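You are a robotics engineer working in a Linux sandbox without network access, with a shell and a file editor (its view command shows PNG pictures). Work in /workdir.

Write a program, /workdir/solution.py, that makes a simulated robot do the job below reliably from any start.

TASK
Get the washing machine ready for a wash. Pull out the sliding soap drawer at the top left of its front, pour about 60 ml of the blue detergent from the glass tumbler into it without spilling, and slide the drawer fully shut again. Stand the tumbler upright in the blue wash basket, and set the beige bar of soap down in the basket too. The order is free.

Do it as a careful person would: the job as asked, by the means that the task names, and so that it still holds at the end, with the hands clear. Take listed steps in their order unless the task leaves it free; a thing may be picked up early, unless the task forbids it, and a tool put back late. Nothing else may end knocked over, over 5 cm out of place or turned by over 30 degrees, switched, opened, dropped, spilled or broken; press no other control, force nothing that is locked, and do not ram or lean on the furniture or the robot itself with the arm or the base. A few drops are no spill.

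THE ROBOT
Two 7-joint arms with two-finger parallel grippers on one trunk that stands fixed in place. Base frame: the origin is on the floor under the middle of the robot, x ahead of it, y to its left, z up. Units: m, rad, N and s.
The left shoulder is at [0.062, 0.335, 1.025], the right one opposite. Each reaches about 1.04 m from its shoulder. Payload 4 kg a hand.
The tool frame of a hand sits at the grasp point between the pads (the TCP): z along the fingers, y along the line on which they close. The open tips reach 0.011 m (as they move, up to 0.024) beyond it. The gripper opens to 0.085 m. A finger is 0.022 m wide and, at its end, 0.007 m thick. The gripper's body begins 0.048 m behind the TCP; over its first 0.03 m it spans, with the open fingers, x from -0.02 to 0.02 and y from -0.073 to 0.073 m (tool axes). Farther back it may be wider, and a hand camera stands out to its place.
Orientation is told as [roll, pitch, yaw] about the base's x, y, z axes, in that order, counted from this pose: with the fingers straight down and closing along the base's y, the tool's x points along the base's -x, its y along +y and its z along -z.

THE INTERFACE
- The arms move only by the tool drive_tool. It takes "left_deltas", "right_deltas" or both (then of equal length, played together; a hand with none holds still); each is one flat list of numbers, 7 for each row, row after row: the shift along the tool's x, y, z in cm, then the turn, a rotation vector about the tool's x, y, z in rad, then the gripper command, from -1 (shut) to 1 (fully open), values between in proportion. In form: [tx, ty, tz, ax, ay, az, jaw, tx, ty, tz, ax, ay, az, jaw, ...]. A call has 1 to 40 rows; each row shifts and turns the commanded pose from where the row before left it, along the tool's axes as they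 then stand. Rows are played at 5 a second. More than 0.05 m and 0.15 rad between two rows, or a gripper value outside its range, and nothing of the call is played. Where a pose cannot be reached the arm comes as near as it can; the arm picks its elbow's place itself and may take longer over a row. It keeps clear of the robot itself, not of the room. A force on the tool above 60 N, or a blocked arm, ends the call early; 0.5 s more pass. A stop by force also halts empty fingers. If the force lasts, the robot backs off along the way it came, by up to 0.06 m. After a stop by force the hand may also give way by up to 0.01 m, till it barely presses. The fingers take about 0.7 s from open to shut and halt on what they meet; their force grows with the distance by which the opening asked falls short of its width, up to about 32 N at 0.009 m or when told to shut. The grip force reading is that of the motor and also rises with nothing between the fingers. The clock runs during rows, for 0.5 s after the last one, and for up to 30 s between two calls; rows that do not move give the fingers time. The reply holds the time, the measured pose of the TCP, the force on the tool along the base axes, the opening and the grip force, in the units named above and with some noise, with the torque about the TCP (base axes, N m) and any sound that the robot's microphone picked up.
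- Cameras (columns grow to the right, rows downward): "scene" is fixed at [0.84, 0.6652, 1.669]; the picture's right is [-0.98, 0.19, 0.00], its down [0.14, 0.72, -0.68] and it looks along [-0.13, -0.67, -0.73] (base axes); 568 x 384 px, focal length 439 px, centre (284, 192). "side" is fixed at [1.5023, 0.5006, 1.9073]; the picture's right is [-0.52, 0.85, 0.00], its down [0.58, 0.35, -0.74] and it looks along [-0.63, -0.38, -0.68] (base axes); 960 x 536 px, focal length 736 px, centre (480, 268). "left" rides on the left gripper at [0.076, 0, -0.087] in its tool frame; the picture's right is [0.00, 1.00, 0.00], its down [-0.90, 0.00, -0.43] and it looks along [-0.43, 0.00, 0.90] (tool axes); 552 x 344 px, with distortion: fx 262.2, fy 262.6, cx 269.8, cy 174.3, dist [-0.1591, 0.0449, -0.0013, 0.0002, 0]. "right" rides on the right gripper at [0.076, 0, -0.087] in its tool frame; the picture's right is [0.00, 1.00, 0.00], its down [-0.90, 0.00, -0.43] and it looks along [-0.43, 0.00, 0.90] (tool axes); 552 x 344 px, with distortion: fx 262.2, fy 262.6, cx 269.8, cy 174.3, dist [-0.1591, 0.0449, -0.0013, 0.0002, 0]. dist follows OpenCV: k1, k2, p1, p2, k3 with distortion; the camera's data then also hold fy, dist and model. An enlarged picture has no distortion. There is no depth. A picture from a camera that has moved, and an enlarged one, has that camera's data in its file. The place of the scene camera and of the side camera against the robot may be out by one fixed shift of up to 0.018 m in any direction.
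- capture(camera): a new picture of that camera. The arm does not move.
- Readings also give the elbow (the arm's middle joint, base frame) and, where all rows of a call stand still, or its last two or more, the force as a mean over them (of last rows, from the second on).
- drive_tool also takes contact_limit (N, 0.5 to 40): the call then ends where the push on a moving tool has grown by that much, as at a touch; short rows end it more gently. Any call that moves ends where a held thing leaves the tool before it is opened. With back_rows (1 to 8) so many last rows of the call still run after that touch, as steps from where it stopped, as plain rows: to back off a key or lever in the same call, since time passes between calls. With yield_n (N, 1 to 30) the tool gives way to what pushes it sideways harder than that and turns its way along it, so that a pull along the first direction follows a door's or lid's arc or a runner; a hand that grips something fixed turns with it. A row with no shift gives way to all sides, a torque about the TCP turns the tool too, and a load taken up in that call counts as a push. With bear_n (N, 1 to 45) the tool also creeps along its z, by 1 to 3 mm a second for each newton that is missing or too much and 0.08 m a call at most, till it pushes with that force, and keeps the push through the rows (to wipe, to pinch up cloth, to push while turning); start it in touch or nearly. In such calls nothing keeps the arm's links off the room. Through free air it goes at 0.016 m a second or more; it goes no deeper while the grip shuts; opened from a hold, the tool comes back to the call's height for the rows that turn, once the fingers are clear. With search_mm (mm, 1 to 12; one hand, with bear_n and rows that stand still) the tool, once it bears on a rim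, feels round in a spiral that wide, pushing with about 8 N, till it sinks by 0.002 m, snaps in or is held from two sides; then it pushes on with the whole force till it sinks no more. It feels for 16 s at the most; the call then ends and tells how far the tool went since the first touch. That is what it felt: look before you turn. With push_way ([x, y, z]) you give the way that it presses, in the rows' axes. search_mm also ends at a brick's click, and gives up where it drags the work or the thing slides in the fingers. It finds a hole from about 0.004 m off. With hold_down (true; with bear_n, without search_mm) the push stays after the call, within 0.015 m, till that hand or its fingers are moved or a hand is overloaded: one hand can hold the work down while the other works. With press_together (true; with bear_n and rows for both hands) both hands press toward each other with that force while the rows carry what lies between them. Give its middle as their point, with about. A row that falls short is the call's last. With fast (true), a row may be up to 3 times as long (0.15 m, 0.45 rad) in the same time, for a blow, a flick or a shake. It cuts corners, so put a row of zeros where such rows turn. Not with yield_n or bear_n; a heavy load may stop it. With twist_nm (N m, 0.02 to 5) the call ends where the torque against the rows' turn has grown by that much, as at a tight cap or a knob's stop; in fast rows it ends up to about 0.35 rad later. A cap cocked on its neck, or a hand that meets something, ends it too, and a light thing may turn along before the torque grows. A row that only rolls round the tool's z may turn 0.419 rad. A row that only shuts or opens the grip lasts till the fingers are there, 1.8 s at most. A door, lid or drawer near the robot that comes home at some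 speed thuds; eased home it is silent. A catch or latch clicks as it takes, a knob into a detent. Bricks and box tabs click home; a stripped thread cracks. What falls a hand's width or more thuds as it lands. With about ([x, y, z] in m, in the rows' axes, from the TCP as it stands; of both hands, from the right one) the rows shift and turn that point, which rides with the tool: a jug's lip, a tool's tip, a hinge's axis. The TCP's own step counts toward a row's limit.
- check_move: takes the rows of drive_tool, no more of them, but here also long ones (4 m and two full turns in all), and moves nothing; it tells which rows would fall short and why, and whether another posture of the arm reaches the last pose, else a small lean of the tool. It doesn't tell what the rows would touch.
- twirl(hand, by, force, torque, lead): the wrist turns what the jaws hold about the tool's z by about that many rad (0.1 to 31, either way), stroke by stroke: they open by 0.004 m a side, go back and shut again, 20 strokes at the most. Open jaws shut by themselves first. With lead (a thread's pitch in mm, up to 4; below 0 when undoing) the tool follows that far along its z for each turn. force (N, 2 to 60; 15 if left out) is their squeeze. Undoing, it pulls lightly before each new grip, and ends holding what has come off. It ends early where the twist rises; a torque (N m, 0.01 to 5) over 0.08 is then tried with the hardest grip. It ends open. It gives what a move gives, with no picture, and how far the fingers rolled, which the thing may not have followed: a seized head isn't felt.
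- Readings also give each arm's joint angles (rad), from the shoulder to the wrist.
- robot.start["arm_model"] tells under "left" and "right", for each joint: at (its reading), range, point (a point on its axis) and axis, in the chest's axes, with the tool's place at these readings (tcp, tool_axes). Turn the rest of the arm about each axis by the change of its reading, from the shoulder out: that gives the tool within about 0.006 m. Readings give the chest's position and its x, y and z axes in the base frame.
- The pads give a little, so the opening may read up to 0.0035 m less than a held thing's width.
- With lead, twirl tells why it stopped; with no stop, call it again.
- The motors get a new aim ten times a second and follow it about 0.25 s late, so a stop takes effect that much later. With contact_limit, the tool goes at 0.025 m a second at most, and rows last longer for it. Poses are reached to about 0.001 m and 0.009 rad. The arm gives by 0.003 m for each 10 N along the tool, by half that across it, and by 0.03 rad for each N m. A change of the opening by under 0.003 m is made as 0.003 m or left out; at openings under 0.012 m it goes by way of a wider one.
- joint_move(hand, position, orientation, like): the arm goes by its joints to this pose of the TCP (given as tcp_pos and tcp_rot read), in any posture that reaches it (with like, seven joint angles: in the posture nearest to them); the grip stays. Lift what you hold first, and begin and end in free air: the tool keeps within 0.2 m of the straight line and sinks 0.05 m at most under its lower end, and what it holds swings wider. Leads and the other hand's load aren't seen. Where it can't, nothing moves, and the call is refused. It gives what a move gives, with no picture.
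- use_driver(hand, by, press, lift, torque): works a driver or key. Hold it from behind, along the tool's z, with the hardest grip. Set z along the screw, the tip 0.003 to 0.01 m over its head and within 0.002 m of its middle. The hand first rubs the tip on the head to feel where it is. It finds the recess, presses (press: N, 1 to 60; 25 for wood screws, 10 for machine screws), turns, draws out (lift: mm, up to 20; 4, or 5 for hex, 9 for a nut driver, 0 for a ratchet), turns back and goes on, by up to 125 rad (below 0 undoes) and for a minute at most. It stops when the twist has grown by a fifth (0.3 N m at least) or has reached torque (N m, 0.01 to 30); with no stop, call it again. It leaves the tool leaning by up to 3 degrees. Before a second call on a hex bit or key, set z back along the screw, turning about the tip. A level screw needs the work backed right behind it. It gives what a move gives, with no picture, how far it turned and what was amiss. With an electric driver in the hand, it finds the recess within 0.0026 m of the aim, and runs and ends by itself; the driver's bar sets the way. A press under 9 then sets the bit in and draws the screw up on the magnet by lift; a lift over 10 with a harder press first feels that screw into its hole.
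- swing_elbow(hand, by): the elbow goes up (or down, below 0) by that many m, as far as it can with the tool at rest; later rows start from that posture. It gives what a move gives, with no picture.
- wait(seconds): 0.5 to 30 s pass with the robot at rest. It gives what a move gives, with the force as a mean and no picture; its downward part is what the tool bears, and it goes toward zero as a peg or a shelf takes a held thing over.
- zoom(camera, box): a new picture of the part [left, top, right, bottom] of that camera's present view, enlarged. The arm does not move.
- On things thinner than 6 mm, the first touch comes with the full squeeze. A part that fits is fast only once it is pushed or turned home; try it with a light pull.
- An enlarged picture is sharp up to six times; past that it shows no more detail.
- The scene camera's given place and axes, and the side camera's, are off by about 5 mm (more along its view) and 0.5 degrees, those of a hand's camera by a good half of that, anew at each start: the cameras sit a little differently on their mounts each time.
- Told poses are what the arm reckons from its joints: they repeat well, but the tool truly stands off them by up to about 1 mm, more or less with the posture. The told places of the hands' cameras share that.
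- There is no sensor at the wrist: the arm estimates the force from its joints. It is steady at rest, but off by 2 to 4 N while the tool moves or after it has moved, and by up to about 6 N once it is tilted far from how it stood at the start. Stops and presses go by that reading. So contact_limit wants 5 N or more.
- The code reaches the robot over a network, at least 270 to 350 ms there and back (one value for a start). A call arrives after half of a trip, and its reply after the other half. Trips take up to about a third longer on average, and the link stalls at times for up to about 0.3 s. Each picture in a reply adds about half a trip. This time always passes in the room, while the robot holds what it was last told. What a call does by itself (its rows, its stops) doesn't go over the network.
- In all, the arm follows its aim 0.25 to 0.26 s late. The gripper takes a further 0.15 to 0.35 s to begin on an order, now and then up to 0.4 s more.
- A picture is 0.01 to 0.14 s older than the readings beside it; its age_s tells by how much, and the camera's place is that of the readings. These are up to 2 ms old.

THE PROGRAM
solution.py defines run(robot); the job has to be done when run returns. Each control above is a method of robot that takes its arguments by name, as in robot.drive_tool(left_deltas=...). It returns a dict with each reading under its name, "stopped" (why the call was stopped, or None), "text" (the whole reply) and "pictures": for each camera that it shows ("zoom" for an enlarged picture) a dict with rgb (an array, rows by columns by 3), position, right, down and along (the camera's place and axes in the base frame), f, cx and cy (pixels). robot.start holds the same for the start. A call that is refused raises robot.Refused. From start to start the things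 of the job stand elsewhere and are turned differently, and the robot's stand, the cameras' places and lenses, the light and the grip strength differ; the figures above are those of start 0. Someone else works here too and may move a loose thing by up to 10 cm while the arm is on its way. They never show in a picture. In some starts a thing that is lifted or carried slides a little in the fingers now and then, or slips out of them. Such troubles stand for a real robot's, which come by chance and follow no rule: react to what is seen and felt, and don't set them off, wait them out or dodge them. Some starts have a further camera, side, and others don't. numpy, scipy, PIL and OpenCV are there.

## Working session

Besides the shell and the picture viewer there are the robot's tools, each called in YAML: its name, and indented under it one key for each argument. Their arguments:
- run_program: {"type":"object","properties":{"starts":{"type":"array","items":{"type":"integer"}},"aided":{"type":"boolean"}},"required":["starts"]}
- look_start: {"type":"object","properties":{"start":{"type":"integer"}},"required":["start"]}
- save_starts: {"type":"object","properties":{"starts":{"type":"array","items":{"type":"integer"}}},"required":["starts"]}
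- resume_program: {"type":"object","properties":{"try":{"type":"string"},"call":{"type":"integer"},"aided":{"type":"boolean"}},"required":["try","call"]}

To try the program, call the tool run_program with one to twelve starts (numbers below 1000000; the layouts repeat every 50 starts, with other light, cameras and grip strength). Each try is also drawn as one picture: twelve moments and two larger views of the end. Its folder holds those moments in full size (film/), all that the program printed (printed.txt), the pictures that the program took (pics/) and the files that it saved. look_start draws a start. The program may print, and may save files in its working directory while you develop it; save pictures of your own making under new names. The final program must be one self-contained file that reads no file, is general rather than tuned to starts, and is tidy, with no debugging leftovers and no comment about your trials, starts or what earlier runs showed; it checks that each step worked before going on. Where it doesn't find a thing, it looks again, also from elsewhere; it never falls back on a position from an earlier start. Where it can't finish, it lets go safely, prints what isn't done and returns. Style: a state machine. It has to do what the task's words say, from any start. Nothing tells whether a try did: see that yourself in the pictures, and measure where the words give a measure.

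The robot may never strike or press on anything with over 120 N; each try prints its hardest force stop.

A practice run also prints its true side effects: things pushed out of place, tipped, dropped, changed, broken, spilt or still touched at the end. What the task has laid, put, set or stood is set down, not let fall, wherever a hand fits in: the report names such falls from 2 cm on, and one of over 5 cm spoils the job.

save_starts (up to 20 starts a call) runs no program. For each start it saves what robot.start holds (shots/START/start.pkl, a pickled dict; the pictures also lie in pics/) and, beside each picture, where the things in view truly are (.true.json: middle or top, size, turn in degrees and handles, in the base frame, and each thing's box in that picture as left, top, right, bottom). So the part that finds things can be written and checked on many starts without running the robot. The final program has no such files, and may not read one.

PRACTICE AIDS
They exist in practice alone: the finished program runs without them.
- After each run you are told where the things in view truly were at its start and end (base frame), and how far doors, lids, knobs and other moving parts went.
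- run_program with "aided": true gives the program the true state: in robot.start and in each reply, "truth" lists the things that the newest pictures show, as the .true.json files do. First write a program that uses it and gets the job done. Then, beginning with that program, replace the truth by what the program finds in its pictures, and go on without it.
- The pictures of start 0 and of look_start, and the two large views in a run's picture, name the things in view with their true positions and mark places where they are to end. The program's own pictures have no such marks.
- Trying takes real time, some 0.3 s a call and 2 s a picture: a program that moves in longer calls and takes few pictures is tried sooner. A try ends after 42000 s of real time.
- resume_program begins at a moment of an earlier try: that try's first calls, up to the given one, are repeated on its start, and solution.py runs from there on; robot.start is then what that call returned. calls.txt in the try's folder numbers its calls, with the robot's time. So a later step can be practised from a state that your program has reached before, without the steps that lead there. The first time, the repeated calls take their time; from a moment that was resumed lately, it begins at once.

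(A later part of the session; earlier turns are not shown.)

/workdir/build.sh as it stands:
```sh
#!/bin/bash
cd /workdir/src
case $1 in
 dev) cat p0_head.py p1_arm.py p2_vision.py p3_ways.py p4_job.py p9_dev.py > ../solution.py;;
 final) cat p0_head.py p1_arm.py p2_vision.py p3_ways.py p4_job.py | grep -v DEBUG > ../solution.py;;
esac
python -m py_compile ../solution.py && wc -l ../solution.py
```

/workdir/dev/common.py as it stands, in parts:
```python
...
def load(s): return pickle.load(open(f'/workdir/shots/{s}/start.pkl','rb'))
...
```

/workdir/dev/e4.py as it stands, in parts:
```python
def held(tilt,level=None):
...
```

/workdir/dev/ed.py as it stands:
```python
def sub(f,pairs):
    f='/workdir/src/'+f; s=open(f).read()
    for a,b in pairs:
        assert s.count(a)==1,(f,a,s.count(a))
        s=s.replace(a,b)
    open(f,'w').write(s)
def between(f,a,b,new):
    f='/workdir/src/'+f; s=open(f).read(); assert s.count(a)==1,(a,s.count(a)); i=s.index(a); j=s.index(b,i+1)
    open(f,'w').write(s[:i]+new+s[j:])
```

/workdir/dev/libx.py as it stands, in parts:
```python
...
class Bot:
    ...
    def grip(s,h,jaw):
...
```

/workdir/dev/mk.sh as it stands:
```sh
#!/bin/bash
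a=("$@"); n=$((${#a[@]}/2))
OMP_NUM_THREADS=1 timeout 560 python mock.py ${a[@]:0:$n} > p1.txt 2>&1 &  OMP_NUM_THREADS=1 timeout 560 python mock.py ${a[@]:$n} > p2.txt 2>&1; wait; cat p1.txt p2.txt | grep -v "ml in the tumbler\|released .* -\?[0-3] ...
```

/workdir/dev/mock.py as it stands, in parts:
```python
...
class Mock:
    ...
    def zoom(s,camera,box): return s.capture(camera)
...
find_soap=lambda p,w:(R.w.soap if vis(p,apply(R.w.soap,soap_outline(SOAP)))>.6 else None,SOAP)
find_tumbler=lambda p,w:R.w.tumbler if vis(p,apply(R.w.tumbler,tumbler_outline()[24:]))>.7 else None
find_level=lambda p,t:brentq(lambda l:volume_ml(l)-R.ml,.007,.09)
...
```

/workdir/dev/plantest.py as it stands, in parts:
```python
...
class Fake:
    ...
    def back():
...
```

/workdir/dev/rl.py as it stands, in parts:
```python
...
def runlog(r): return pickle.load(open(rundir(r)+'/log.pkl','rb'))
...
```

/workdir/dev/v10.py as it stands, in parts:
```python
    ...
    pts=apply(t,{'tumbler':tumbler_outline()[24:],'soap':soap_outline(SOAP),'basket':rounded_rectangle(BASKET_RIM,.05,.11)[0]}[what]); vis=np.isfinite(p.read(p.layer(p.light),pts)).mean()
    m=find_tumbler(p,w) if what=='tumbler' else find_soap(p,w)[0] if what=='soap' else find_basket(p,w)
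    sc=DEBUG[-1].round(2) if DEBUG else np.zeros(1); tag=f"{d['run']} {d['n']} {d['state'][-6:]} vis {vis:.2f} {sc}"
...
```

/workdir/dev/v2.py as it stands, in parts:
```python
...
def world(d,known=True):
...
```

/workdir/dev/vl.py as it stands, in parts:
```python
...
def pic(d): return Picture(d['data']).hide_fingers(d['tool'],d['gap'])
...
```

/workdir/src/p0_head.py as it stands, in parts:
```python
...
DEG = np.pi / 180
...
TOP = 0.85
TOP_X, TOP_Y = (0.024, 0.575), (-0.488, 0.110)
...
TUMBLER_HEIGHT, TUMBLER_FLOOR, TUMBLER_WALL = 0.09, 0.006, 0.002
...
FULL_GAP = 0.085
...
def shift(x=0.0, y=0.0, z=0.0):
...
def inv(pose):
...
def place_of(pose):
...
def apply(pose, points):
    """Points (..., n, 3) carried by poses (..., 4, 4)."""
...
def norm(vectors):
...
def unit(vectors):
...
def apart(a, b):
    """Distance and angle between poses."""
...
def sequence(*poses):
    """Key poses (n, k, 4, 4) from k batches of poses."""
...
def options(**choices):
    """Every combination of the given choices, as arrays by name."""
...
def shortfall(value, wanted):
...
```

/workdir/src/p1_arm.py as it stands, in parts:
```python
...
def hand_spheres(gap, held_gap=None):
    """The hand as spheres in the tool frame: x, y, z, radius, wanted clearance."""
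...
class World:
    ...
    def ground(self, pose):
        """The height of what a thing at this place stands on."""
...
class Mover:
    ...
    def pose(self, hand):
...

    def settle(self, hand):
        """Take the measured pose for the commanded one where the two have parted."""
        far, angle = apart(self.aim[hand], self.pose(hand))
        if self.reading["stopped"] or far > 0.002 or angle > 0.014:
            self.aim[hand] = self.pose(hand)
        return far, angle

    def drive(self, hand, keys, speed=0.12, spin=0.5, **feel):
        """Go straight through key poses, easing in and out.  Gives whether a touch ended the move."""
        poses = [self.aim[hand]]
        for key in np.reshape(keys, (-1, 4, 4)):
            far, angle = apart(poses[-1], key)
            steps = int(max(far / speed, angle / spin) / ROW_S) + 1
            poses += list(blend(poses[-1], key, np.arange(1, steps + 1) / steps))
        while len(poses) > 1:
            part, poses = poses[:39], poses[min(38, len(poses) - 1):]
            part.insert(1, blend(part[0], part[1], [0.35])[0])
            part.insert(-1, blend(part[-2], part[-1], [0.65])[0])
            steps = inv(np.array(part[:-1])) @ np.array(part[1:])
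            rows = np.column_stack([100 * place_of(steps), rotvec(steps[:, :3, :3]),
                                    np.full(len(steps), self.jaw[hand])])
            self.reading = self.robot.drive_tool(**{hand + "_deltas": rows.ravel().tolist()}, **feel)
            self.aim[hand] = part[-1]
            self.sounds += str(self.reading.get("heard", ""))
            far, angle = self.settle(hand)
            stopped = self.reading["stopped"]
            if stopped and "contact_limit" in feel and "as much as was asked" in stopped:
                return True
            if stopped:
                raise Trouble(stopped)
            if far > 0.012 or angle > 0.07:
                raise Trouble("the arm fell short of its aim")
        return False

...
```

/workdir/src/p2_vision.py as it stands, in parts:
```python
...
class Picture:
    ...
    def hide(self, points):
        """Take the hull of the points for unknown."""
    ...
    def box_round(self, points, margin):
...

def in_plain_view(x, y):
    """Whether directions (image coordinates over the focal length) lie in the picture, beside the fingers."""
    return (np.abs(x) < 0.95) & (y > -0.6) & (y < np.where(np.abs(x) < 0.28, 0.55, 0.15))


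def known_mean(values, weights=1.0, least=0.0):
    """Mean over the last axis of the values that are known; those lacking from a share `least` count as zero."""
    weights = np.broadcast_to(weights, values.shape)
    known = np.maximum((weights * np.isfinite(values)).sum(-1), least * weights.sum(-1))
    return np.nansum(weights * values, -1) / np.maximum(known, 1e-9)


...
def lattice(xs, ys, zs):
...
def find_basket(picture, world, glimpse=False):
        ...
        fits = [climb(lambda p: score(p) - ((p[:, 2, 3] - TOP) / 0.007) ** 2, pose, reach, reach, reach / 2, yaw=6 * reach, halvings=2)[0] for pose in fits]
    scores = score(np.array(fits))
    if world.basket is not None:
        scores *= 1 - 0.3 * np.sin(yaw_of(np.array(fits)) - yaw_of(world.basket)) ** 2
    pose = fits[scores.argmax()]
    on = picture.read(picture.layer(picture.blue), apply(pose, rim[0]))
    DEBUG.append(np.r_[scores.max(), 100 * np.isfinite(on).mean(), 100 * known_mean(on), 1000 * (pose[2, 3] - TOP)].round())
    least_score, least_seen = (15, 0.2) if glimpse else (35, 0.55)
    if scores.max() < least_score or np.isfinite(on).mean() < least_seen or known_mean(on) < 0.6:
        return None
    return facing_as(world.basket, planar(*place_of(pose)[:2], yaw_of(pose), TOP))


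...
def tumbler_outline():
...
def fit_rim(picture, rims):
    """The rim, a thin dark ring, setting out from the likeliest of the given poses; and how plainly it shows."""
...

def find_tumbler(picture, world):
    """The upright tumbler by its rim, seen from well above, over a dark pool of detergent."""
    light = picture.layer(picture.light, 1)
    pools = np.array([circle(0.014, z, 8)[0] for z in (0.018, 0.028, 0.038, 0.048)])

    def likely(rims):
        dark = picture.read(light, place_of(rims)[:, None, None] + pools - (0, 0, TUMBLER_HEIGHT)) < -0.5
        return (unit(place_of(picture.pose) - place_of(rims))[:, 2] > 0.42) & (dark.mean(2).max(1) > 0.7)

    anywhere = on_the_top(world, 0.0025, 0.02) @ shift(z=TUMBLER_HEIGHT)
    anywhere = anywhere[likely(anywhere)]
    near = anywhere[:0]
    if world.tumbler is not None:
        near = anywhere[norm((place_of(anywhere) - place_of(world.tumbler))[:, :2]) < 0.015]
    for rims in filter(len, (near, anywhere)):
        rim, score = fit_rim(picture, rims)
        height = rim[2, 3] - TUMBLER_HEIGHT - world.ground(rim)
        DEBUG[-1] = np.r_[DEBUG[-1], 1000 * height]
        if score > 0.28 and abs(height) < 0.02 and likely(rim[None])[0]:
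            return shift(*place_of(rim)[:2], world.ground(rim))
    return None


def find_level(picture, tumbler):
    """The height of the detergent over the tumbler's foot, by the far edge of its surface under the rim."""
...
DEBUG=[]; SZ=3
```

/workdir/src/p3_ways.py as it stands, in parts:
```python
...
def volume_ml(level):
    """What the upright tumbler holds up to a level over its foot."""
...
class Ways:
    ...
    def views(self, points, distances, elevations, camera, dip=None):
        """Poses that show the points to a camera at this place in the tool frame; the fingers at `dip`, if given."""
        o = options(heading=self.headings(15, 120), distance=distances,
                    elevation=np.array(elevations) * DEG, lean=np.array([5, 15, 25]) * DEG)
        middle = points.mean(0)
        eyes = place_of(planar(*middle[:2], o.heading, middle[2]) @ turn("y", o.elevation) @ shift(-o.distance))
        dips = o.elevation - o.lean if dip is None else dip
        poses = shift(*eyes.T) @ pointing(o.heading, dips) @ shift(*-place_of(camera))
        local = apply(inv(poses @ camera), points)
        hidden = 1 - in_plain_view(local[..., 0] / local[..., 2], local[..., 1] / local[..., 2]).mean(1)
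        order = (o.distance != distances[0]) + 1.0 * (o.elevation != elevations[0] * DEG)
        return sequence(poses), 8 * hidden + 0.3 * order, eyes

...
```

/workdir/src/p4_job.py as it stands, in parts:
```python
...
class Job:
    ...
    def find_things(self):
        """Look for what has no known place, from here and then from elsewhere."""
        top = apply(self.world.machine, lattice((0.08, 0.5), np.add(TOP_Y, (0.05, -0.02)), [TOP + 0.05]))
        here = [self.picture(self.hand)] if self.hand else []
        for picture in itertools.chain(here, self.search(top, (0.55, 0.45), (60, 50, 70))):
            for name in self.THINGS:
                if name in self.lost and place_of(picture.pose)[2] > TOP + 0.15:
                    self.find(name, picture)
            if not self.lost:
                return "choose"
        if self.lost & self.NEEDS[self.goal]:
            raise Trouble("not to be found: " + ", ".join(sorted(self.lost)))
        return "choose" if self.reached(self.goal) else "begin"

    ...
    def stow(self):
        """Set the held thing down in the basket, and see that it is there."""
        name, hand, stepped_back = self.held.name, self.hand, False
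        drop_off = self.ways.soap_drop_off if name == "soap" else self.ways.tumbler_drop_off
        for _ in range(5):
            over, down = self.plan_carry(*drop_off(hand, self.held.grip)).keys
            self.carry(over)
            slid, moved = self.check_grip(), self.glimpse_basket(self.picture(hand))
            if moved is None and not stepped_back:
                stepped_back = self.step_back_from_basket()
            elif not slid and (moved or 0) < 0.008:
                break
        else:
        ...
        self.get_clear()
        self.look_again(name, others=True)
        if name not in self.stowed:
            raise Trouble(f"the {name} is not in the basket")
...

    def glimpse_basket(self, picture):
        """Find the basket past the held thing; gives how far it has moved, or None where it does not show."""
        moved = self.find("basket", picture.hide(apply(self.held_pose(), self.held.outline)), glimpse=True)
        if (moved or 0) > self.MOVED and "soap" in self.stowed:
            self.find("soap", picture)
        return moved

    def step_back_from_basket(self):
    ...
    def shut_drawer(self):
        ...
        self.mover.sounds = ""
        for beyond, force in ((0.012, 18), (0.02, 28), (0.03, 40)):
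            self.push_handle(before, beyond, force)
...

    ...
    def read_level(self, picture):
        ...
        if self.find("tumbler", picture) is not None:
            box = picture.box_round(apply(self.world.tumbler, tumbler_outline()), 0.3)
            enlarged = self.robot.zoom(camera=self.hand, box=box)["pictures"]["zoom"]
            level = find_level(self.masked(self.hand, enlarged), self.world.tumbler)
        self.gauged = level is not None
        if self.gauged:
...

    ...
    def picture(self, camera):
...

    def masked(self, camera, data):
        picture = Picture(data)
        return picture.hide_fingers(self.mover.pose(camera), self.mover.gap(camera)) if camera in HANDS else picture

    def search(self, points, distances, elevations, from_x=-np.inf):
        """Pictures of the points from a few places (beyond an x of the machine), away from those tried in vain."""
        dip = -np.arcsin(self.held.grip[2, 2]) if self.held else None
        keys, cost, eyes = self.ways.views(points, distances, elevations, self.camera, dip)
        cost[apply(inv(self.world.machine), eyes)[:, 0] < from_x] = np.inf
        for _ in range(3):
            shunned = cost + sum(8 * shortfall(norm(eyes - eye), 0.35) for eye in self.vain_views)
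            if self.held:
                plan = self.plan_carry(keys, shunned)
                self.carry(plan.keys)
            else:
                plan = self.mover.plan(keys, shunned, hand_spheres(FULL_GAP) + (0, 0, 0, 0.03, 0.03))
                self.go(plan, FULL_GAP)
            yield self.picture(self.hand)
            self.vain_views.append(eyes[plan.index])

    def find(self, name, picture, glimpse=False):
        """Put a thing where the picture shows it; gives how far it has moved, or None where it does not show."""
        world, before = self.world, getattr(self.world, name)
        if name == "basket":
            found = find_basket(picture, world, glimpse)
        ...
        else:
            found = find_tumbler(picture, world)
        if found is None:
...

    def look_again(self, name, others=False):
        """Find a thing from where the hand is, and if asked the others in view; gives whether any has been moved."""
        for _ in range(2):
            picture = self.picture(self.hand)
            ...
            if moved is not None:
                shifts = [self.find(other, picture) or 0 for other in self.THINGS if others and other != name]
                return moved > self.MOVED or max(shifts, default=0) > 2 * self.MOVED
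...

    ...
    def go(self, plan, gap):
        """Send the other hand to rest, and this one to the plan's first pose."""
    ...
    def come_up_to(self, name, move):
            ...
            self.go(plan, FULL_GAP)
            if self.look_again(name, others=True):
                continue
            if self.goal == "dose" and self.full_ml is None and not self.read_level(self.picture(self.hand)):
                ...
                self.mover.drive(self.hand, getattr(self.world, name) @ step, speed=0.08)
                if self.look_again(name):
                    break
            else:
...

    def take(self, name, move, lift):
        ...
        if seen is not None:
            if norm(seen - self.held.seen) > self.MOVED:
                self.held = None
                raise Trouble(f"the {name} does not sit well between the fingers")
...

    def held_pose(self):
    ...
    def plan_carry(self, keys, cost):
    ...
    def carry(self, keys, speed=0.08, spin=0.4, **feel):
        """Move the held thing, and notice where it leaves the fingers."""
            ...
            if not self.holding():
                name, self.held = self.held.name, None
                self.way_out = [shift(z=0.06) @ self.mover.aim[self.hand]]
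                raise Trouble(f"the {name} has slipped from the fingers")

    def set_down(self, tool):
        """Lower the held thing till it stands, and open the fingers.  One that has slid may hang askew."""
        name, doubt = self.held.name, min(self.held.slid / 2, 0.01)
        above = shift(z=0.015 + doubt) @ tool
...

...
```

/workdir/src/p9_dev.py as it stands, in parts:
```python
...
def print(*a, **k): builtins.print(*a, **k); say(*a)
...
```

```bash
cd /workdir/dev; python - <<'E'
from ed import *
sub('p2_vision.py',[
('''def find_tumbler(picture, world):
    """The upright tumbler by its rim, seen from well above, over a dark pool of detergent."""
''','''def find_tumbler(picture, world, enlarge):
    """The upright tumbler by its rim, seen from well above, over a dark pool of detergent.

    enlarge(picture, points) gives a closer look at a rim that shows faintly.
    """
'''),
('''        height = rim[2, 3] - TUMBLER_HEIGHT - world.ground(rim)
        DEBUG[-1] = np.r_[DEBUG[-1], 1000 * height]
        if score > 0.28 and abs(height) < 0.02 and likely(rim[None])[0]:
            return shift(*place_of(rim)[:2], world.ground(rim))
''','''        if 0.07 < score < 0.45:
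            o = options(x=np.arange(-9, 10) * 0.002, y=np.arange(-9, 10) * 0.002)
            rims = shift(*place_of(rim)[:2], world.ground(rim)) @ shift(o.x, o.y, TUMBLER_HEIGHT)
            DEBUG_first = score
            rim, score = fit_rim(enlarge(picture, apply(rim, tumbler_outline() - (0, 0, TUMBLER_HEIGHT))), rims)
            DEBUG[-1] = np.r_[DEBUG[-1], DEBUG_first]
        height = rim[2, 3] - TUMBLER_HEIGHT - world.ground(rim)
        DEBUG[-1] = np.r_[DEBUG[-1], 1000 * height]
        if score > 0.3 and abs(height) < 0.02 and likely(rim[None])[0]:
            return shift(*place_of(rim)[:2], world.ground(rim))
'''),
("known_mean(on) < 0.6","known_mean(on) < 0.5"),
])
sub('p1_arm.py',[
('''    def settle(self, hand):
        """Take the measured pose for the commanded one where the two have parted."""
        far, angle = apart(self.aim[hand], self.pose(hand))
        if self.reading["stopped"] or far > 0.002 or angle > 0.014:
            self.aim[hand] = self.pose(hand)
        return far, angle

    def drive(self, hand, keys, speed=0.12, spin=0.5, **feel):
        """Go straight through key poses, easing in and out.  Gives whether a touch ended the move."""
''','''    def settle(self, hand, pressing=False):
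        """Take the measured pose for the commanded one after a stop, and where the two part with no load."""
        far, angle = apart(self.aim[hand], self.pose(hand))
        if self.reading["stopped"] or not pressing and (far > 0.002 or angle > 0.014):
            self.aim[hand] = self.pose(hand)
        return far, angle

    def drive(self, hand, keys, speed=0.12, spin=0.5, **feel):
        """Go straight through key poses, easing in and out.  Gives whether a touch held the tool back."""
'''),
('''            far, angle = self.settle(hand)
            stopped = self.reading["stopped"]
            if stopped and "contact_limit" in feel and "as much as was asked" in stopped:
                return True
''','''            stopped, feeling = self.reading["stopped"], "contact_limit" in feel
            far, angle = self.settle(hand, feeling)
            if feeling and ("as much as was asked" in stopped if stopped else far > 0.012):
                return True
'''),
])
sub('p4_job.py',[
("(0.03, 40)):","(0.035, 40)):"),
('''                if name in self.lost and place_of(picture.pose)[2] > TOP + 0.15:
''','''                if name in self.lost and place_of(picture.pose)[2] > TOP + 0.2:
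'''),
('''        self.look_again(name, others=True)
        if name not in self.stowed:''','''        self.look_again(name)
        if name not in self.stowed:'''),
('''        moved = self.find("basket", picture.hide(apply(self.held_pose(), self.held.outline)), glimpse=True)
        if (moved or 0) > self.MOVED and "soap" in self.stowed:
            self.find("soap", picture)
        return moved
''','''        return self.find("basket", picture.hide(apply(self.held_pose(), self.held.outline)), glimpse=True)
'''),
('''            box = picture.box_round(apply(self.world.tumbler, tumbler_outline()), 0.3)
            enlarged = self.robot.zoom(camera=self.hand, box=box)["pictures"]["zoom"]
            level = find_level(self.masked(self.hand, enlarged), self.world.tumbler)
''','''            close_up = self.enlarge(picture, apply(self.world.tumbler, tumbler_outline()))
            level = find_level(close_up, self.world.tumbler)
'''),
('''    def masked(self, camera, data):
''','''    def enlarge(self, picture, points):
        """An enlarged picture of points that the working hand's camera has in its present picture."""
        reply = self.robot.zoom(camera=self.hand, box=picture.box_round(points, 0.3))
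        return self.masked(self.hand, reply["pictures"]["zoom"])

    def masked(self, camera, data):
'''),
("found = find_tumbler(picture, world)","found = find_tumbler(picture, world, self.enlarge)"),
('''    def look_again(self, name, others=False):
        """Find a thing from where the hand is, and if asked the others in view; gives whether any has been moved."""
''','''    def look_again(self, name, others=()):
        """Find a thing from where the hand is, and others if they show; gives whether any has been moved."""
'''),
('''for other in self.THINGS if others and other != name]''','''for other in others]'''),
('''            if self.look_again(name, others=True):
''','''            if self.look_again(name, [other for other in self.THINGS if other not in self.stowed | {name}]):
'''),
('''            if norm(seen - self.held.seen) > self.MOVED:
''','''            if norm(np.cross(seen - self.held.seen, unit(seen - place_of(self.camera)))) > self.MOVED:
'''),
("doubt = self.held.name, min(self.held.slid / 2, 0.01)","doubt = self.held.name, min(self.held.slid, 0.01)"),
])
E
sed -i 's/find_tumbler=lambda p,w:/find_tumbler=lambda p,w,e:/' mock.py; sed -i 's/find_tumbler(p,w)/find_tumbler(p,w,lambda p,x:p)/' v10.py v2.py
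python - <<'E'
from vl import *
for d in D:
    if d['call']=='zoom':
        DEBUG.clear(); t=d['world']['tumbler']; t=shift(*place_of(t)); l=find_level(pic(d),t); print(d['run'],d['n'],round(DEBUG[0][0],2),round(DEBUG[-1][3].max(),2) if l else None,l and round(volume_ml(l)),end=' | ')
E
./mk.sh 0 5:move; sed -n '/take_for_basket/,/open_drawer/p' ../runs/015_start64/detail.txt | cut -c1-100 | sed -n '8,40p'
```

```text
11_2 58 0.68 0.8 117 | 11_2 90 0.63 0.65 60 | 12_1 103 0.69 0.69 95 | 12_1 135 0.77 0.63 54 | 12_7 111 0.67 0.75 98 | 12_7 143 0.72 0.68 58 | 12_31 46 0.59 0.8 106 | 12_31 78 0.73 0.63 57 | 12_48 105 0.56 0.66 115 | 12_48 137 0.75 0.55 56 | 15_50 68 0.57 0.78 100 | 15_50 102 0.69 0.67 39 | 15_53 108 0.65 0.77 108 | 15_53 142 0.61 0.51 45 | 15_55 66 0.63 0.78 103 | 15_55 100 0.67 0.64 41 | 15_64 126 0.63 0.69 109 | 15_64 160 0.72 0.53 51 | 15_81 91 0.62 0.81 103 | 15_81 125 0.79 0.54 44 | 15_98 96 0.47 0.58 100 | 15_98 132 0.81 0.6 41 | == 0
  calls 95 ml 50 drawer 0.000 in True True 4s
== 5:move
  ! moved basket
  calls 98 ml 50 drawer 0.000 in True True 5s
   #37 in hand [-2.  3.  6.] [0.47] gap 0.0520 F 12
   #39 in hand [ 0.  0. -0.] [0.48] gap 0.0515 F 12
   #40 t=102 stop: stopped in row 5 (right hand): the held thing left the tool; the comma F=[0.2, -1
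take_for_basket: the soap has slipped from the fingers
== #41 t=104 wall=184 recover
== #43 t=107 wall=189 find_things
   #44 basket none [0. 0. 0. 0.]
   #44 soap [ 0.342 -0.511] 88 moved 0 [0.8  0.51 0.51]
   #44 tumbler none [0.   0.   6.38]
   plan right cost 6.2 hd 105 dip 25
   #49 basket none [ 40. 100.  52.   2.]
   #49 tumbler none [0.12 0.05 1.13]
   plan right cost 6.7 hd 45 dip 55
   #56 basket [ 0.602 -0.84 ] 145 moved 6 [51. 73. 62.  5.]
   #56 tumbler none [0.2  0.16 0.  ]
   plan right cost 9.2 hd 45 dip 35
   #60 tumbler none [ 0.17  0.09 23.  ]
== #60 t=144 wall=256 take_for_basket
   plan right cost 1.6 hd 178 dip 65
   #67 soap [ 0.342 -0.511] 89 moved 1 [0.76 0.48 0.51]
   #67 basket none [0. 0. 0. 1.]
   #67 tumbler none [ 0.01  0.   -0.63]
   #69 soap [ 0.342 -0.511] 89 moved 0 [0.77 0.45 0.71]
   #71 soap [ 0.342 -0.511] 89 moved 0 [0.8  0.46 0.74]
   #74 in hand [-1.  3.  6.] [0.69] gap 0.0520 F 11
   #76 in hand [ 1. -0. -2.] [0.66] gap 0.0520 F 11
   #78 in hand [ 0. -1.  1.] [0.5] gap 0.0520 F 11
== #78 t=182 wall=332 stow
   plan right cost 0.2 hd 40 dip 65
   #80 in hand [-0. -1. -1.] [0.81] gap 0.0520 F 12
   #81 basket [ 0.601 -0.838] 145 moved 3 [52. 38. 95.  5.]
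   #83 t=201 stop: stopped in row 12 (right hand): the force on the tool changed by as mu F=[0.7, 1.
   #86 soap [ 0.576 -0.827] -50 moved 3 [0.91 0.46 0.52]
```

```bash
cd /workdir/dev; python - <<'E'
from ed import *
sub('p3_ways.py',[
('''        """Poses that show the points to a camera at this place in the tool frame; the fingers at `dip`, if given."""
''','''        """Ways to look at the points with a camera at this place in the tool frame; the fingers at `dip`, if given.

        Gives the keys, their cost, the camera's places, and which of the points each shows.
        """
'''),
('''        hidden = 1 - in_plain_view(local[..., 0] / local[..., 2], local[..., 1] / local[..., 2]).mean(1)
''',''),
("return sequence(poses), 8 * hidden + 0.3 * order, eyes","return sequence(poses), 0.3 * order, eyes, in_plain_view(local)"),
])
between('p2_vision.py','def in_plain_view(','def known_mean(','''def in_plain_view(points):
    """Whether points in a hand camera's frame lie in its picture, beside the fingers."""
    x, y = np.moveaxis(points[..., :2] / np.maximum(points[..., 2:], 1e-6), -1, 0)
    return (np.abs(x) < 0.95) & (y > -0.6) & (y < np.where(np.abs(x) < 0.28, 0.55, 0.15))


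''')
between('p4_job.py','    def search(','    def find(','''    def search(self, points, distances, elevations, from_x=-np.inf):
        """Pictures of the points from a few places (beyond an x of the machine), away from those tried in vain."""
        dip = -np.arcsin(self.held.grip[2, 2]) if self.held else None
        keys, cost, eyes, shows = self.ways.views(points, distances, elevations, self.camera, dip)
        cost[apply(inv(self.world.machine), eyes)[:, 0] < from_x] = np.inf
        wanted = np.ones(len(points))
        for _ in range(4):
            total = cost + 10 * np.average(~shows, axis=1, weights=wanted)
            total += sum(4 * shortfall(norm(eyes - eye), 0.35) for eye in self.vain_views)
            if self.held:
                plan = self.plan_carry(keys, total)
                self.carry(plan.keys)
            else:
                plan = self.mover.plan(keys, total, hand_spheres(FULL_GAP) + (0, 0, 0, 0.03, 0.03))
                self.go(plan, FULL_GAP)
            yield self.picture(self.hand)
            self.vain_views.append(eyes[plan.index])
            wanted[shows[plan.index]] *= 0.25

''')
sub('p4_job.py',[
("lattice((0.08, 0.5), np.add(TOP_Y, (0.05, -0.02)), [TOP + 0.05])","lattice((0.08, 0.3, 0.52), (-0.43, -0.19, 0.07), [TOP + 0.05])"),
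('''                name, self.held = self.held.name, None
                self.way_out = [shift(z=0.06) @ self.mover.aim[self.hand]]
''','''                self.way_out = [shift(z=0.06) @ self.mover.aim[self.hand]]
                name, self.held = self.held.name, None
'''),
])
E
grep -n "views(" *.py | cut -c1-120; ./mk.sh $(for i in $(seq 0 49); do echo $i:slip; done) > o.txt; grep -c "True True" o.txt; awk '/^==/{h=$2;next} /! /{m=$0;next} /calls/{if($0!~/True True/)print h,m,$0;next} /has sli|released/{next} {print h,m,$0}' o.txt | cut -c1-150; cd ..; ./build.sh dev
```

```text
50
2022 ../solution.py
```

run_program:
  starts: [51,56,58,60,62,69,71,87]

```text
start 51: the program ran to its end; ended at 329 s after 131 calls; force stops 0; side effects: none; picture: runs/016_start51/film.png
truly, at the start (base frame, m): washing machine soap drawer middle [0.647, 0.136, 0.77], slid to 0.0 (shut 0.0, open 0.2); detergent tumbler middle [0.693, 0.14, 0.895], turned -20.0 degrees; wash basket middle [0.975, 0.104, 0.905], turned -101.0 degrees; laundry soap middle [0.667, -0.218, 0.87], turned 103.0 degrees
truly, at the end (base frame, m): washing machine soap drawer middle [0.647, 0.136, 0.77], slid to -0.0 (shut 0.0, open 0.2); detergent tumbler middle [1.013, 0.08, 0.899], turned 20.0 degrees; wash basket middle [0.975, 0.104, 0.905], turned -101.0 degrees; laundry soap middle [1.016, 0.16, 0.874], turned 169.0 degrees
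truly, parts that move: washing machine soap drawer slides from 0 (shut) to 200 (open) mm: 0 at the start, 0 to 169.6 on the way, -0 at the end; washing machine program dial turns from 0 (shut) to 315 (open) degrees: -0 at the start, -0 to -0 on the way, -0 at the end; washing machine power button slides from 0 (shut) to 2 (open) mm: -0 at the start, -0 to -0 on the way, -0 at the end; boiler tap turns from 0 (shut) to 90 (open) degrees: 0 at the start, 0 to 0 on the way, 0 at the end; cold tap turns from 0 (shut) to 85 (open) degrees: 0 at the start, 0 to 0 on the way, 0 at the end; tap spout turns from 0 (shut) to 60 (open) degrees: 0 at the start, 0 to 0 on the way, 0 at the end; washing machine door turns from 0 (shut) to 130 (open) degrees: 0 at the start, 0 to 0 on the way, 0 at the end
92 ml in the tumbler, 0 ml poured
30 ml in the tumbler, 61 ml poured
== end #131 t=329 wall=2002

start 56: the program ran to its end; ended at 464 s after 195 calls; force stops 0; side effects: none; picture: runs/016_start56/film.png
truly, at the start (base frame, m): washing machine soap drawer middle [0.836, 0.134, 0.77], slid to 0.0 (shut 0.0, open 0.2); detergent tumbler middle [0.845, 0.09, 0.895], turned -151.0 degrees; wash basket middle [0.832, -0.319, 0.905], turned -130.0 degrees; laundry soap middle [0.57, -0.073, 0.87], turned -23.0 degrees
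truly, at the end (base frame, m): washing machine soap drawer middle [0.836, 0.134, 0.77], slid to -0.0 (shut 0.0, open 0.2); detergent tumbler middle [0.844, -0.37, 0.899], turned 175.0 degrees; wash basket middle [0.832, -0.319, 0.905], turned -130.0 degrees; laundry soap middle [0.873, -0.278, 0.874], turned 6.0 degrees; pepper roaster lid middle [0.323, -0.662, 0.938], turned to -0.0 degrees (shut 0.0, open 100.0); pepper roaster dial middle [0.228, -0.567, 0.838], turned to 0.0 degrees (shut 0.0, open 180.0); pepper roaster middle [0.345, -0.684, 0.861], turned -135.0 degrees; red pepper middle [0.434, -0.366, 0.815], turned -135.0 degrees
truly, parts that move: washing machine soap drawer slides from 0 (shut) to 200 (open) mm: 0 at the start, 0 to 168.8 on the way, -0 at the end; pepper roaster lid turns from 0 (shut) to 100 (open) degrees: -0 at the start, -0 to -0 on the way, -0 at the end; pepper roaster dial turns from 0 (shut) to 180 (open) degrees: 0 at the start, 0 to 0 on the way, 0 at the end; washing machine program dial turns from 0 (shut) to 315 (open) degrees: -0 at the start, -0 to -0 on the way, -0 at the end; washing machine power button slides from 0 (shut) to 2 (open) mm: -0 at the start, -0 to -0 on the way, -0 at the end; washing machine start button slides from 0 (shut) to 2 (open) mm: -0 at the start, -0 to -0 on the way, -0 at the end; washing machine door turns from 0 (shut) to 130 (open) degrees: 0 at the start, 0 to 0 on the way, 0 at the end
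117 ml in the tumbler, 0 ml poured
66 ml in the tumbler, 51 ml poured
take_to_pour: the tumbler has slid in the fingers
51 ml in the tumbler, 66 ml poured
== end #195 t=464 wall=2723

start 58: the program ran to its end; ended at 434 s after 180 calls; force stops 0; side effects: none; picture: runs/016_start58/film.png
truly, at the start (base frame, m): washing machine soap drawer middle [0.836, 0.134, 0.77], slid to 0.0 (shut 0.0, open 0.2); detergent tumbler middle [0.849, 0.11, 0.895], turned 7.0 degrees; wash basket middle [0.817, -0.245, 0.905], turned 76.0 degrees; laundry soap middle [0.569, -0.113, 0.87], turned 126.0 degrees; washing machine start button middle [0.466, -0.119, 0.76], slid to -0.0 (shut 0.0, open 0.002); red pepper middle [0.434, -0.366, 0.815], turned -135.0 degrees
truly, at the end (base frame, m): washing machine soap drawer middle [0.836, 0.134, 0.77], slid to -0.0 (shut 0.0, open 0.2); detergent tumbler middle [0.857, -0.334, 0.899], turned -39.0 degrees; wash basket middle [0.817, -0.245, 0.905], turned 76.0 degrees; laundry soap middle [0.847, -0.169, 0.874], turned -165.0 degrees; pepper roaster lid middle [0.323, -0.662, 0.938], turned to -0.0 degrees (shut 0.0, open 100.0); pepper roaster dial middle [0.228, -0.567, 0.838], turned to 0.0 degrees (shut 0.0, open 180.0); pepper roaster middle [0.345, -0.684, 0.861], turned -135.0 degrees; red pepper middle [0.434, -0.366, 0.815], turned -135.0 degrees
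truly, parts that move: washing machine soap drawer slides from 0 (shut) to 200 (open) mm: 0 at the start, 0 to 169.5 on the way, -0 at the end; washing machine start button slides from 0 (shut) to 2 (open) mm: -0 at the start, -0 to -0 on the way, -0 at the end; pepper roaster lid turns from 0 (shut) to 100 (open) degrees: -0 at the start, -0 to -0 on the way, -0 at the end; pepper roaster dial turns from 0 (shut) to 180 (open) degrees: 0 at the start, 0 to 0 on the way, 0 at the end; washing machine program dial turns from 0 (shut) to 315 (open) degrees: -0 at the start, -0 to -0 on the way, -0 at the end; linen cupboard right door turns from 0 (shut) to 100 (open) degrees: 0 at the start, 0 to 0 on the way, 0 at the end; washing machine door turns from 0 (shut) to 130 (open) degrees: 0 at the start, 0 to 0 on the way, 0 at the end
measure_machine: the edges of the machine's top are not to be seen
measure_machine: the edges of the machine's top are not to be seen
91 ml in the tumbler, 0 ml poured
30 ml in the tumbler, 61 ml poured
== end #180 t=434 wall=2253

start 60: the program ran to its end; ended at 683 s after 310 calls; force stops 0; side effects: detergent glass tipped; spilled 32 ml or g; something was spilt; picture: runs/016_start60/film.png
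truly, at the start (base frame, m): washing machine soap drawer middle [0.836, 0.133, 0.77], slid to 0.0 (shut 0.0, open 0.2); detergent tumbler middle [0.848, 0.094, 0.895], turned 33.0 degrees; wash basket middle [0.874, -0.255, 0.905], turned 20.0 degrees; laundry soap middle [0.588, -0.132, 0.87], turned -96.0 degrees
truly, at the end (base frame, m): washing machine soap drawer middle [0.836, 0.133, 0.77], slid to 0.0 (shut 0.0, open 0.2); detergent tumbler middle [0.663, 0.02, 0.878], turned 46.0 degrees; wash basket middle [0.874, -0.255, 0.905], turned 20.0 degrees; laundry soap middle [0.84, -0.284, 0.874], turned -35.0 degrees; pepper roaster lid middle [0.323, -0.662, 0.938], turned to -0.0 degrees (shut 0.0, open 100.0); pepper roaster dial middle [0.228, -0.567, 0.838], turned to 0.0 degrees (shut 0.0, open 180.0); pepper roaster middle [0.345, -0.684, 0.861], turned -135.0 degrees; red pepper middle [0.434, -0.366, 0.815], turned -135.0 degrees
truly, parts that move: washing machine soap drawer slides from 0 (shut) to 200 (open) mm: 0 at the start, 0 to 169.3 on the way, 0 at the end; pepper roaster lid turns from 0 (shut) to 100 (open) degrees: -0 at the start, -0 to -0 on the way, -0 at the end; pepper roaster dial turns from 0 (shut) to 180 (open) degrees: 0 at the start, 0 to 0 on the way, 0 at the end; washing machine program dial turns from 0 (shut) to 315 (open) degrees: -0 at the start, -0 to -0 on the way, 0 at the end; washing machine door turns from 0 (shut) to 130 (open) degrees: 0 at the start, 0 to 0 on the way, 0 at the end; washing machine power button slides from 0 (shut) to 2 (open) mm: -0 at the start, -0 to -0 on the way, -0 at the end; washing machine start button slides from 0 (shut) to 2 (open) mm: -0 at the start, -0 to -0 on the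 way, -0 at the end
98 ml in the tumbler, 0 ml poured
38 ml in the tumbler, 60 ml poured
   #138 t=329 stop: stopped in row 7 (right hand): the held thing left the tool; the comma F=[3.4, 2.2, -0.7]
take_for_basket: the tumbler has slipped from the fingers
find_things: not to be found: tumbler
find_things: not to be found: tumbler
find_things: not to be found: tumbler
find_things: not to be found: tumbler
find_things: not to be found: tumbler
Not done: the tumbler does not stand in the basket
== end #310 t=683 wall=3923

start 62: the program ran to its end; ended at 389 s after 163 calls; force stops 0; side effects: none; picture: runs/016_start62/film.png
truly, at the start (base frame, m): washing machine soap drawer middle [0.836, 0.133, 0.77], slid to 0.0 (shut 0.0, open 0.2); detergent tumbler middle [0.888, 0.076, 0.895], turned -145.0 degrees; wash basket middle [0.802, -0.283, 0.905], turned 128.0 degrees; laundry soap middle [0.587, -0.106, 0.87], turned 5.0 degrees; washing machine start button middle [0.466, -0.119, 0.76], slid to -0.0 (shut 0.0, open 0.002)
truly, at the end (base frame, m): washing machine soap drawer middle [0.836, 0.133, 0.77], slid to -0.0 (shut 0.0, open 0.2); detergent tumbler middle [0.766, -0.233, 0.899], turned -165.0 degrees; wash basket middle [0.802, -0.283, 0.905], turned 128.0 degrees; laundry soap middle [0.87, -0.31, 0.874], turned -26.0 degrees; pepper roaster lid middle [0.323, -0.662, 0.938], turned to -0.0 degrees (shut 0.0, open 100.0); pepper roaster dial middle [0.228, -0.567, 0.838], turned to 0.0 degrees (shut 0.0, open 180.0); pepper roaster middle [0.345, -0.684, 0.861], turned -135.0 degrees; red pepper middle [0.434, -0.366, 0.815], turned -135.0 degrees
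truly, parts that move: washing machine soap drawer slides from 0 (shut) to 200 (open) mm: 0 at the start, 0 to 168 on the way, -0 at the end; washing machine start button slides from 0 (shut) to 2 (open) mm: -0 at the start, -0 to -0 on the way, -0 at the end; pepper roaster lid turns from 0 (shut) to 100 (open) degrees: -0 at the start, -0 to -0 on the way, -0 at the end; pepper roaster dial turns from 0 (shut) to 180 (open) degrees: 0 at the start, 0 to 0 on the way, 0 at the end; washing machine program dial turns from 0 (shut) to 315 (open) degrees: -0 at the start, -0 to -0 on the way, -0 at the end; washing machine door turns from 0 (shut) to 130 (open) degrees: 0 at the start, 0 to 0 on the way, 0 at the end
   #33 t=76 stop: stopped in row 6 (right hand): the held thing left the tool; the comma F=[-2.2, 0.9, -2.5]
stow: the soap has slipped from the fingers
106 ml in the tumbler, 0 ml poured
46 ml in the tumbler, 60 ml poured
   REFUSED joint_move it found no way there; nothing moved
shut_drawer: a move by the joints was refused (it found no way there; nothing moved)
== end #162 t=389 wall=2227

start 69: the program ran to its end; ended at 344 s after 146 calls; force stops 0; side effects: none; picture: runs/016_start69/film.png
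truly, at the start (base frame, m): washing machine soap drawer middle [0.685, -0.497, 0.77], slid to 0.0 (shut 0.0, open 0.2); detergent tumbler middle [0.714, -0.554, 0.895], turned 97.0 degrees; wash basket middle [0.671, -0.795, 0.905], turned 0.0 degrees; laundry soap middle [0.335, -0.476, 0.87], turned 77.0 degrees; washing machine power button middle [0.35, -0.414, 0.76], slid to -0.0 (shut 0.0, open 0.002); washing machine start button middle [0.245, -0.414, 0.76], slid to -0.0 (shut 0.0, open 0.002); washing machine program dial middle [0.505, -0.406, 0.776], turned to -0.0 degrees (shut 0.0, open 315.0)
truly, at the end (base frame, m): washing machine soap drawer middle [0.685, -0.497, 0.77], slid to -0.0 (shut 0.0, open 0.2); detergent tumbler middle [0.612, -0.852, 0.899], turned 83.0 degrees; wash basket middle [0.671, -0.795, 0.905], turned 0.0 degrees; laundry soap middle [0.72, -0.824, 0.874], turned 141.0 degrees; pepper roaster lid middle [-0.24, -0.696, 0.938], turned to -0.0 degrees (shut 0.0, open 100.0); red pepper middle [0.048, -0.566, 0.815], turned 180.0 degrees; pepper roaster dial middle [-0.24, -0.562, 0.838], turned to 0.0 degrees (shut 0.0, open 180.0); pepper roaster middle [-0.24, -0.728, 0.861], turned 180.0 degrees
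truly, parts that move: washing machine soap drawer slides from 0 (shut) to 200 (open) mm: 0 at the start, 0 to 171 on the way, -0 at the end; washing machine power button slides from 0 (shut) to 2 (open) mm: -0 at the start, -0 to -0 on the way, -0 at the end; washing machine start button slides from 0 (shut) to 2 (open) mm: -0 at the start, -0 to -0 on the way, -0 at the end; washing machine program dial turns from 0 (shut) to 315 (open) degrees: -0 at the start, -0 to -0 on the way, -0 at the end; pepper roaster lid turns from 0 (shut) to 100 (open) degrees: -0 at the start, -0 to -0 on the way, -0 at the end; pepper roaster dial turns from 0 (shut) to 180 (open) degrees: 0 at the start, 0 to 0 on the way, 0 at the end; cold tap turns from 0 (shut) to 85 (open) degrees: 0 at the start, 0 to 0 on the way, 0 at the end; boiler tap turns from 0 (shut) to 90 (open) degrees: 0 at the start, 0 to 0 on the way, 0 at the end
118 ml in the tumbler, 0 ml poured
58 ml in the tumbler, 60 ml poured
== end #146 t=344 wall=2159

start 71: the program ran to its end; ended at 528 s after 232 calls; force stops 0; side effects: none; picture: runs/016_start71/film.png
truly, at the start (base frame, m): washing machine soap drawer middle [0.597, 0.186, 0.77], slid to 0.0 (shut 0.0, open 0.2); detergent tumbler middle [0.643, 0.154, 0.895], turned 156.0 degrees; wash basket middle [0.907, 0.125, 0.905], turned -109.0 degrees; laundry soap middle [0.611, -0.172, 0.87], turned -114.0 degrees; washing machine program dial middle [0.506, 0.005, 0.776], turned to -0.0 degrees (shut 0.0, open 315.0); washing machine power button middle [0.514, -0.15, 0.76], slid to -0.0 (shut 0.0, open 0.002); washing machine start button middle [0.514, -0.255, 0.76], slid to -0.0 (shut 0.0, open 0.002)
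truly, at the end (base frame, m): washing machine soap drawer middle [0.597, 0.186, 0.77], slid to 0.0 (shut 0.0, open 0.2); detergent tumbler middle [0.941, 0.054, 0.899], turned 155.0 degrees; wash basket middle [0.907, 0.125, 0.905], turned -109.0 degrees; laundry soap middle [0.941, 0.145, 0.874], turned 0.0 degrees
truly, parts that move: washing machine soap drawer slides from 0 (shut) to 200 (open) mm: 0 at the start, 0 to 170.4 on the way, 0 at the end; washing machine program dial turns from 0 (shut) to 315 (open) degrees: -0 at the start, -0 to -0 on the way, -0 at the end; washing machine power button slides from 0 (shut) to 2 (open) mm: -0 at the start, -0 to -0 on the way, -0 at the end; washing machine start button slides from 0 (shut) to 2 (open) mm: -0 at the start, -0 to -0 on the way, -0 at the end; boiler tap turns from 0 (shut) to 90 (open) degrees: 0 at the start, 0 to 0 on the way, 0 at the end; washing machine door turns from 0 (shut) to 130 (open) degrees: 0 at the start, 0 to 0 on the way, 0 at the end; pepper roaster lid turns from 0 (shut) to 100 (open) degrees: -0 at the start, -0 to -0 on the way, -0 at the end; pepper roaster dial turns from 0 (shut) to 180 (open) degrees: 0 at the start, 0 to 0 on the way, 0 at the end
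   #33 t=80 stop: stopped in row 7 (right hand): the held thing left the tool; the comma F=[1.9, 0.1, 1.6]
take_for_basket: the soap has slipped from the fingers
   #59 t=129 stop: stopped in row 6 (left hand): the held thing left the tool; the comman F=[2.5, 0.3, -0.4]
take_for_basket: the soap has slipped from the fingers
   #89 t=188 stop: stopped in row 8 (left hand): the held thing left the tool; the comman F=[1.9, 0.4, -1.4]
take_for_basket: the soap has slipped from the fingers
110 ml in the tumbler, 0 ml poured
50 ml in the tumbler, 60 ml poured
== end #232 t=528 wall=2560

start 87: the program ran to its end; ended at 331 s after 136 calls; force stops 0; side effects: none; picture: runs/016_start87/film.png
truly, at the start (base frame, m): washing machine soap drawer middle [0.907, 0.133, 0.77], slid to 0.0 (shut 0.0, open 0.2); detergent tumbler middle [0.958, 0.121, 0.895], turned 54.0 degrees; wash basket middle [0.908, -0.245, 0.905], turned 32.0 degrees; laundry soap middle [0.647, -0.076, 0.87], turned 109.0 degrees
truly, at the end (base frame, m): washing machine soap drawer middle [0.907, 0.133, 0.77], slid to -0.0 (shut 0.0, open 0.2); detergent tumbler middle [0.974, -0.224, 0.899], turned 21.0 degrees; wash basket middle [0.908, -0.245, 0.905], turned 32.0 degrees; laundry soap middle [0.883, -0.259, 0.874], turned 5.0 degrees; pepper roaster lid middle [0.393, -0.662, 0.938], turned to -0.0 degrees (shut 0.0, open 100.0); pepper roaster dial middle [0.298, -0.567, 0.838], turned to 0.0 degrees (shut 0.0, open 180.0); pepper roaster middle [0.416, -0.684, 0.861], turned -135.0 degrees
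truly, parts that move: washing machine soap drawer slides from 0 (shut) to 200 (open) mm: 0 at the start, 0 to 168.5 on the way, -0 at the end; pepper roaster lid turns from 0 (shut) to 100 (open) degrees: -0 at the start, -0 to -0 on the way, -0 at the end; pepper roaster dial turns from 0 (shut) to 180 (open) degrees: 0 at the start, 0 to 0 on the way, 0 at the end; washing machine program dial turns from 0 (shut) to 315 (open) degrees: -0 at the start, -0 to -0 on the way, -0 at the end; washing machine power button slides from 0 (shut) to 2 (open) mm: -0 at the start, -0 to -0 on the way, -0 at the end; washing machine start button slides from 0 (shut) to 2 (open) mm: -0 at the start, -0 to -0 on the way, -0 at the end; washing machine door turns from 0 (shut) to 130 (open) degrees: 0 at the start, 0 to 0 on the way, 0 at the end; linen cupboard right door turns from 0 (shut) to 100 (open) degrees: 0 at the start, 0 to 0 on the way, 0 at the end
96 ml in the tumbler, 0 ml poured
36 ml in the tumbler, 60 ml poured
== end #136 t=331 wall=1987
```

```bash
cd /workdir/dev; python - <<'E'
from rl import *
for r,ns in (('16_60',range(131,141)),('16_62',range(27,36)),('16_71',[29,31,33,34,57,59,60,87,89,90]),('15_64',[36,38,40,41])):
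    L=runlog(r); print(r)
    for e in L['log']:
        if e['n'] in ns and e['call'] not in('capture','zoom'):
            h=e['hand']; x=e['reading']; g=e['held'] and e['held']['grip']
            print(' ',e['n'],e['call'][:5],e['stack'][1],f"t={x['t']:.1f} z={x[h+'_tcp_pos'][2]:.3f} gap={x[h+'_finger_gap']:.4f} F={x[h+'_gripper_force']:.0f}",x.get('heard',''),'' if g is None else f"grip {place_of(g)} dip {-np.arcsin(g[2,2])/DEG:.0f}",(x['stopped'] or '')[:18])
E
sed -n '/ml poured/,$p' ../runs/016_start56/detail.txt | grep "in hand\|poured\|==\|slid\|plan" | cut -c1-90 | sed -n '1,42p'
```

```text
16_60
  131 drive come_up_to t=318.7 z=0.960 gap=0.0852 F=0   
  133 drive take t=322.3 z=0.926 gap=0.0852 F=0   
  134 drive take t=324.2 z=0.926 gap=0.0616 F=22   
  136 drive carry t=326.4 z=0.941 gap=0.0616 F=23  grip [-0.004 -0.     0.077] dip 45 
  138 drive carry t=329.1 z=1.023 gap=0.0316 F=2  grip [-0.004 -0.     0.077] dip 45 stopped in row 7 (
  139 wait carry t=330.9 z=1.023 gap=0.0000 F=18  grip [-0.004 -0.     0.077] dip 45 
  140 drive recover t=332.6 z=1.023 gap=0.0300 F=0   
16_62
  27 drive take t=67.0 z=0.880 gap=0.0528 F=7   
  29 drive carry t=69.3 z=0.894 gap=0.0528 F=7  grip [0.   0.   0.03] dip 55 
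  31 drive carry t=72.9 z=1.019 gap=0.0528 F=7  grip [0.   0.   0.03] dip 55 
  33 drive carry t=76.1 z=1.020 gap=0.0500 F=0 thud grip [0.   0.   0.03] dip 55 stopped in row 6 (
  34 wait carry t=78.1 z=1.020 gap=0.0500 F=0  grip [0.   0.   0.03] dip 55 
  35 drive recover t=79.8 z=1.020 gap=0.0800 F=0   
16_71
  29 drive take t=75.2 z=0.889 gap=0.0525 F=7   
  31 drive carry t=77.3 z=0.904 gap=0.0525 F=7  grip [0.    0.    0.038] dip 38 
  33 drive carry t=79.8 z=0.983 gap=0.0493 F=0  grip [0.    0.    0.038] dip 38 stopped in row 7 (
  34 wait carry t=81.6 z=0.983 gap=0.0493 F=0  grip [0.    0.    0.038] dip 38 
  57 drive carry t=127.1 z=0.904 gap=0.0525 F=8  grip [ 0.    -0.     0.038] dip 38 
  59 drive carry t=129.4 z=0.970 gap=0.0486 F=0  grip [ 0.007 -0.     0.043] dip 38 stopped in row 6 (
  60 wait carry t=131.2 z=0.970 gap=0.0486 F=0  grip [ 0.007 -0.     0.043] dip 38 
  87 drive carry t=185.5 z=0.896 gap=0.0525 F=7  grip [0.   0.   0.03] dip 45 
  89 drive carry t=188.2 z=0.990 gap=0.0493 F=0  grip [0.   0.   0.03] dip 45 stopped in row 8 (
  90 wait carry t=190.1 z=0.990 gap=0.0493 F=0  grip [0.   0.   0.03] dip 45 
15_64
  36 drive take t=97.7 z=0.880 gap=0.0520 F=12   
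  38 drive carry t=99.8 z=0.895 gap=0.0515 F=12  grip [0.   0.   0.03] dip 55 
  40 drive carry t=102.0 z=0.955 gap=0.0497 F=0  grip [0.   0.   0.03] dip 55 stopped in row 5 (
  41 wait carry t=103.8 z=0.954 gap=0.0497 F=0  grip [0.   0.   0.03] dip 55 
117 ml in the tumbler, 0 ml poured
   #73 in hand [-2.  1.  1.] [0.63 0.  ] gap 0.0596 F 38
   #75 in hand [0. 0. 0.] [0.64 0.  ] gap 0.0596 F 39
   #77 in hand [0. 0. 0.] [0.64 0.  ] gap 0.0596 F 38
== #77 t=179 wall=451 pour
   plan left cost 0.0 hd 15 dip 56
   #79 in hand [ 1. -0. -1.] [0.58 0.  ] gap 0.0596 F 39
   #81 in hand [1. 0. 0.] [0.7 0. ] gap 0.0596 F 38
   #83 in hand [ 2. -0.  1.] [0.66 0.  ] gap 0.0592 F 38
   #85 in hand [ 2. -0.  0.] [0.7 0. ] gap 0.0592 F 37
   #88 in hand [ 3. -0.  1.] [0.67 0.  ] gap 0.0584 F 34
== #91 t=224 wall=1184 gauge
   #92 in hand [ 1. -0.  7.] [0.61 0.  ] gap 0.0584 F 33
   plan left cost 0.4 hd 0 dip 20
   plan right cost 0.2 hd 45 dip 38
   #94 in hand [ 1.  0. -3.] [0.37 0.  ] gap 0.0575 F 31
66 ml in the tumbler, 51 ml poured
== #100 t=243 wall=1261 take_to_pour
   plan left cost 0.2 hd 0 dip 20
   #110 in hand [-3.  0.  3.] [0.52 0.  ] gap 0.0573 F 38
   #112 in hand [ 1. -0. -2.] [0.42 0.  ] gap 0.0573 F 38
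   #114 in hand [-10.   1.  -5.] [0.33 0.2 ] gap 0.0584 F 37
take_to_pour: the tumbler has slid in the fingers
== #116 t=272 wall=1363 recover
== #118 t=276 wall=1376 find_things
== #119 t=276 wall=1379 take_to_pour
   plan left cost 0.3 hd 0 dip 20
   #128 in hand [-2. -0.  1.] [0.58 0.  ] gap 0.0596 F 39
   #130 in hand [-0.  0.  0.] [0.45 0.  ] gap 0.0596 F 38
   #132 in hand [-1.  0.  0.] [0.42 0.  ] gap 0.0596 F 38
== #132 t=297 wall=1448 pour
   plan left cost 0.0 hd 14 dip 56
   #134 in hand [ 0.  0. -0.] [0.6 0. ] gap 0.0596 F 38
   #136 in hand [1. 0. 0.] [0.68 0.  ] gap 0.0596 F 38
   #138 in hand [ 1.  0. -0.] [0.54 0.  ] gap 0.0596 F 38
   #140 in hand [0. 0. 0.] [0.5 0. ] gap 0.0596 F 39
   #143 in hand [ 1. -0. -0.] [0.66 0.  ] gap 0.0596 F 38
== #146 t=340 wall=2114 gauge
   #147 in hand [ 0.  0. -1.] [0.62 0.  ] gap 0.0596 F 38
   plan left cost 0.4 hd 0 dip 20
   plan right cost 0.2 hd 45 dip 38
   #149 in hand [2. 0. 1.] [0.49 0.  ] gap 0.0584 F 34
```

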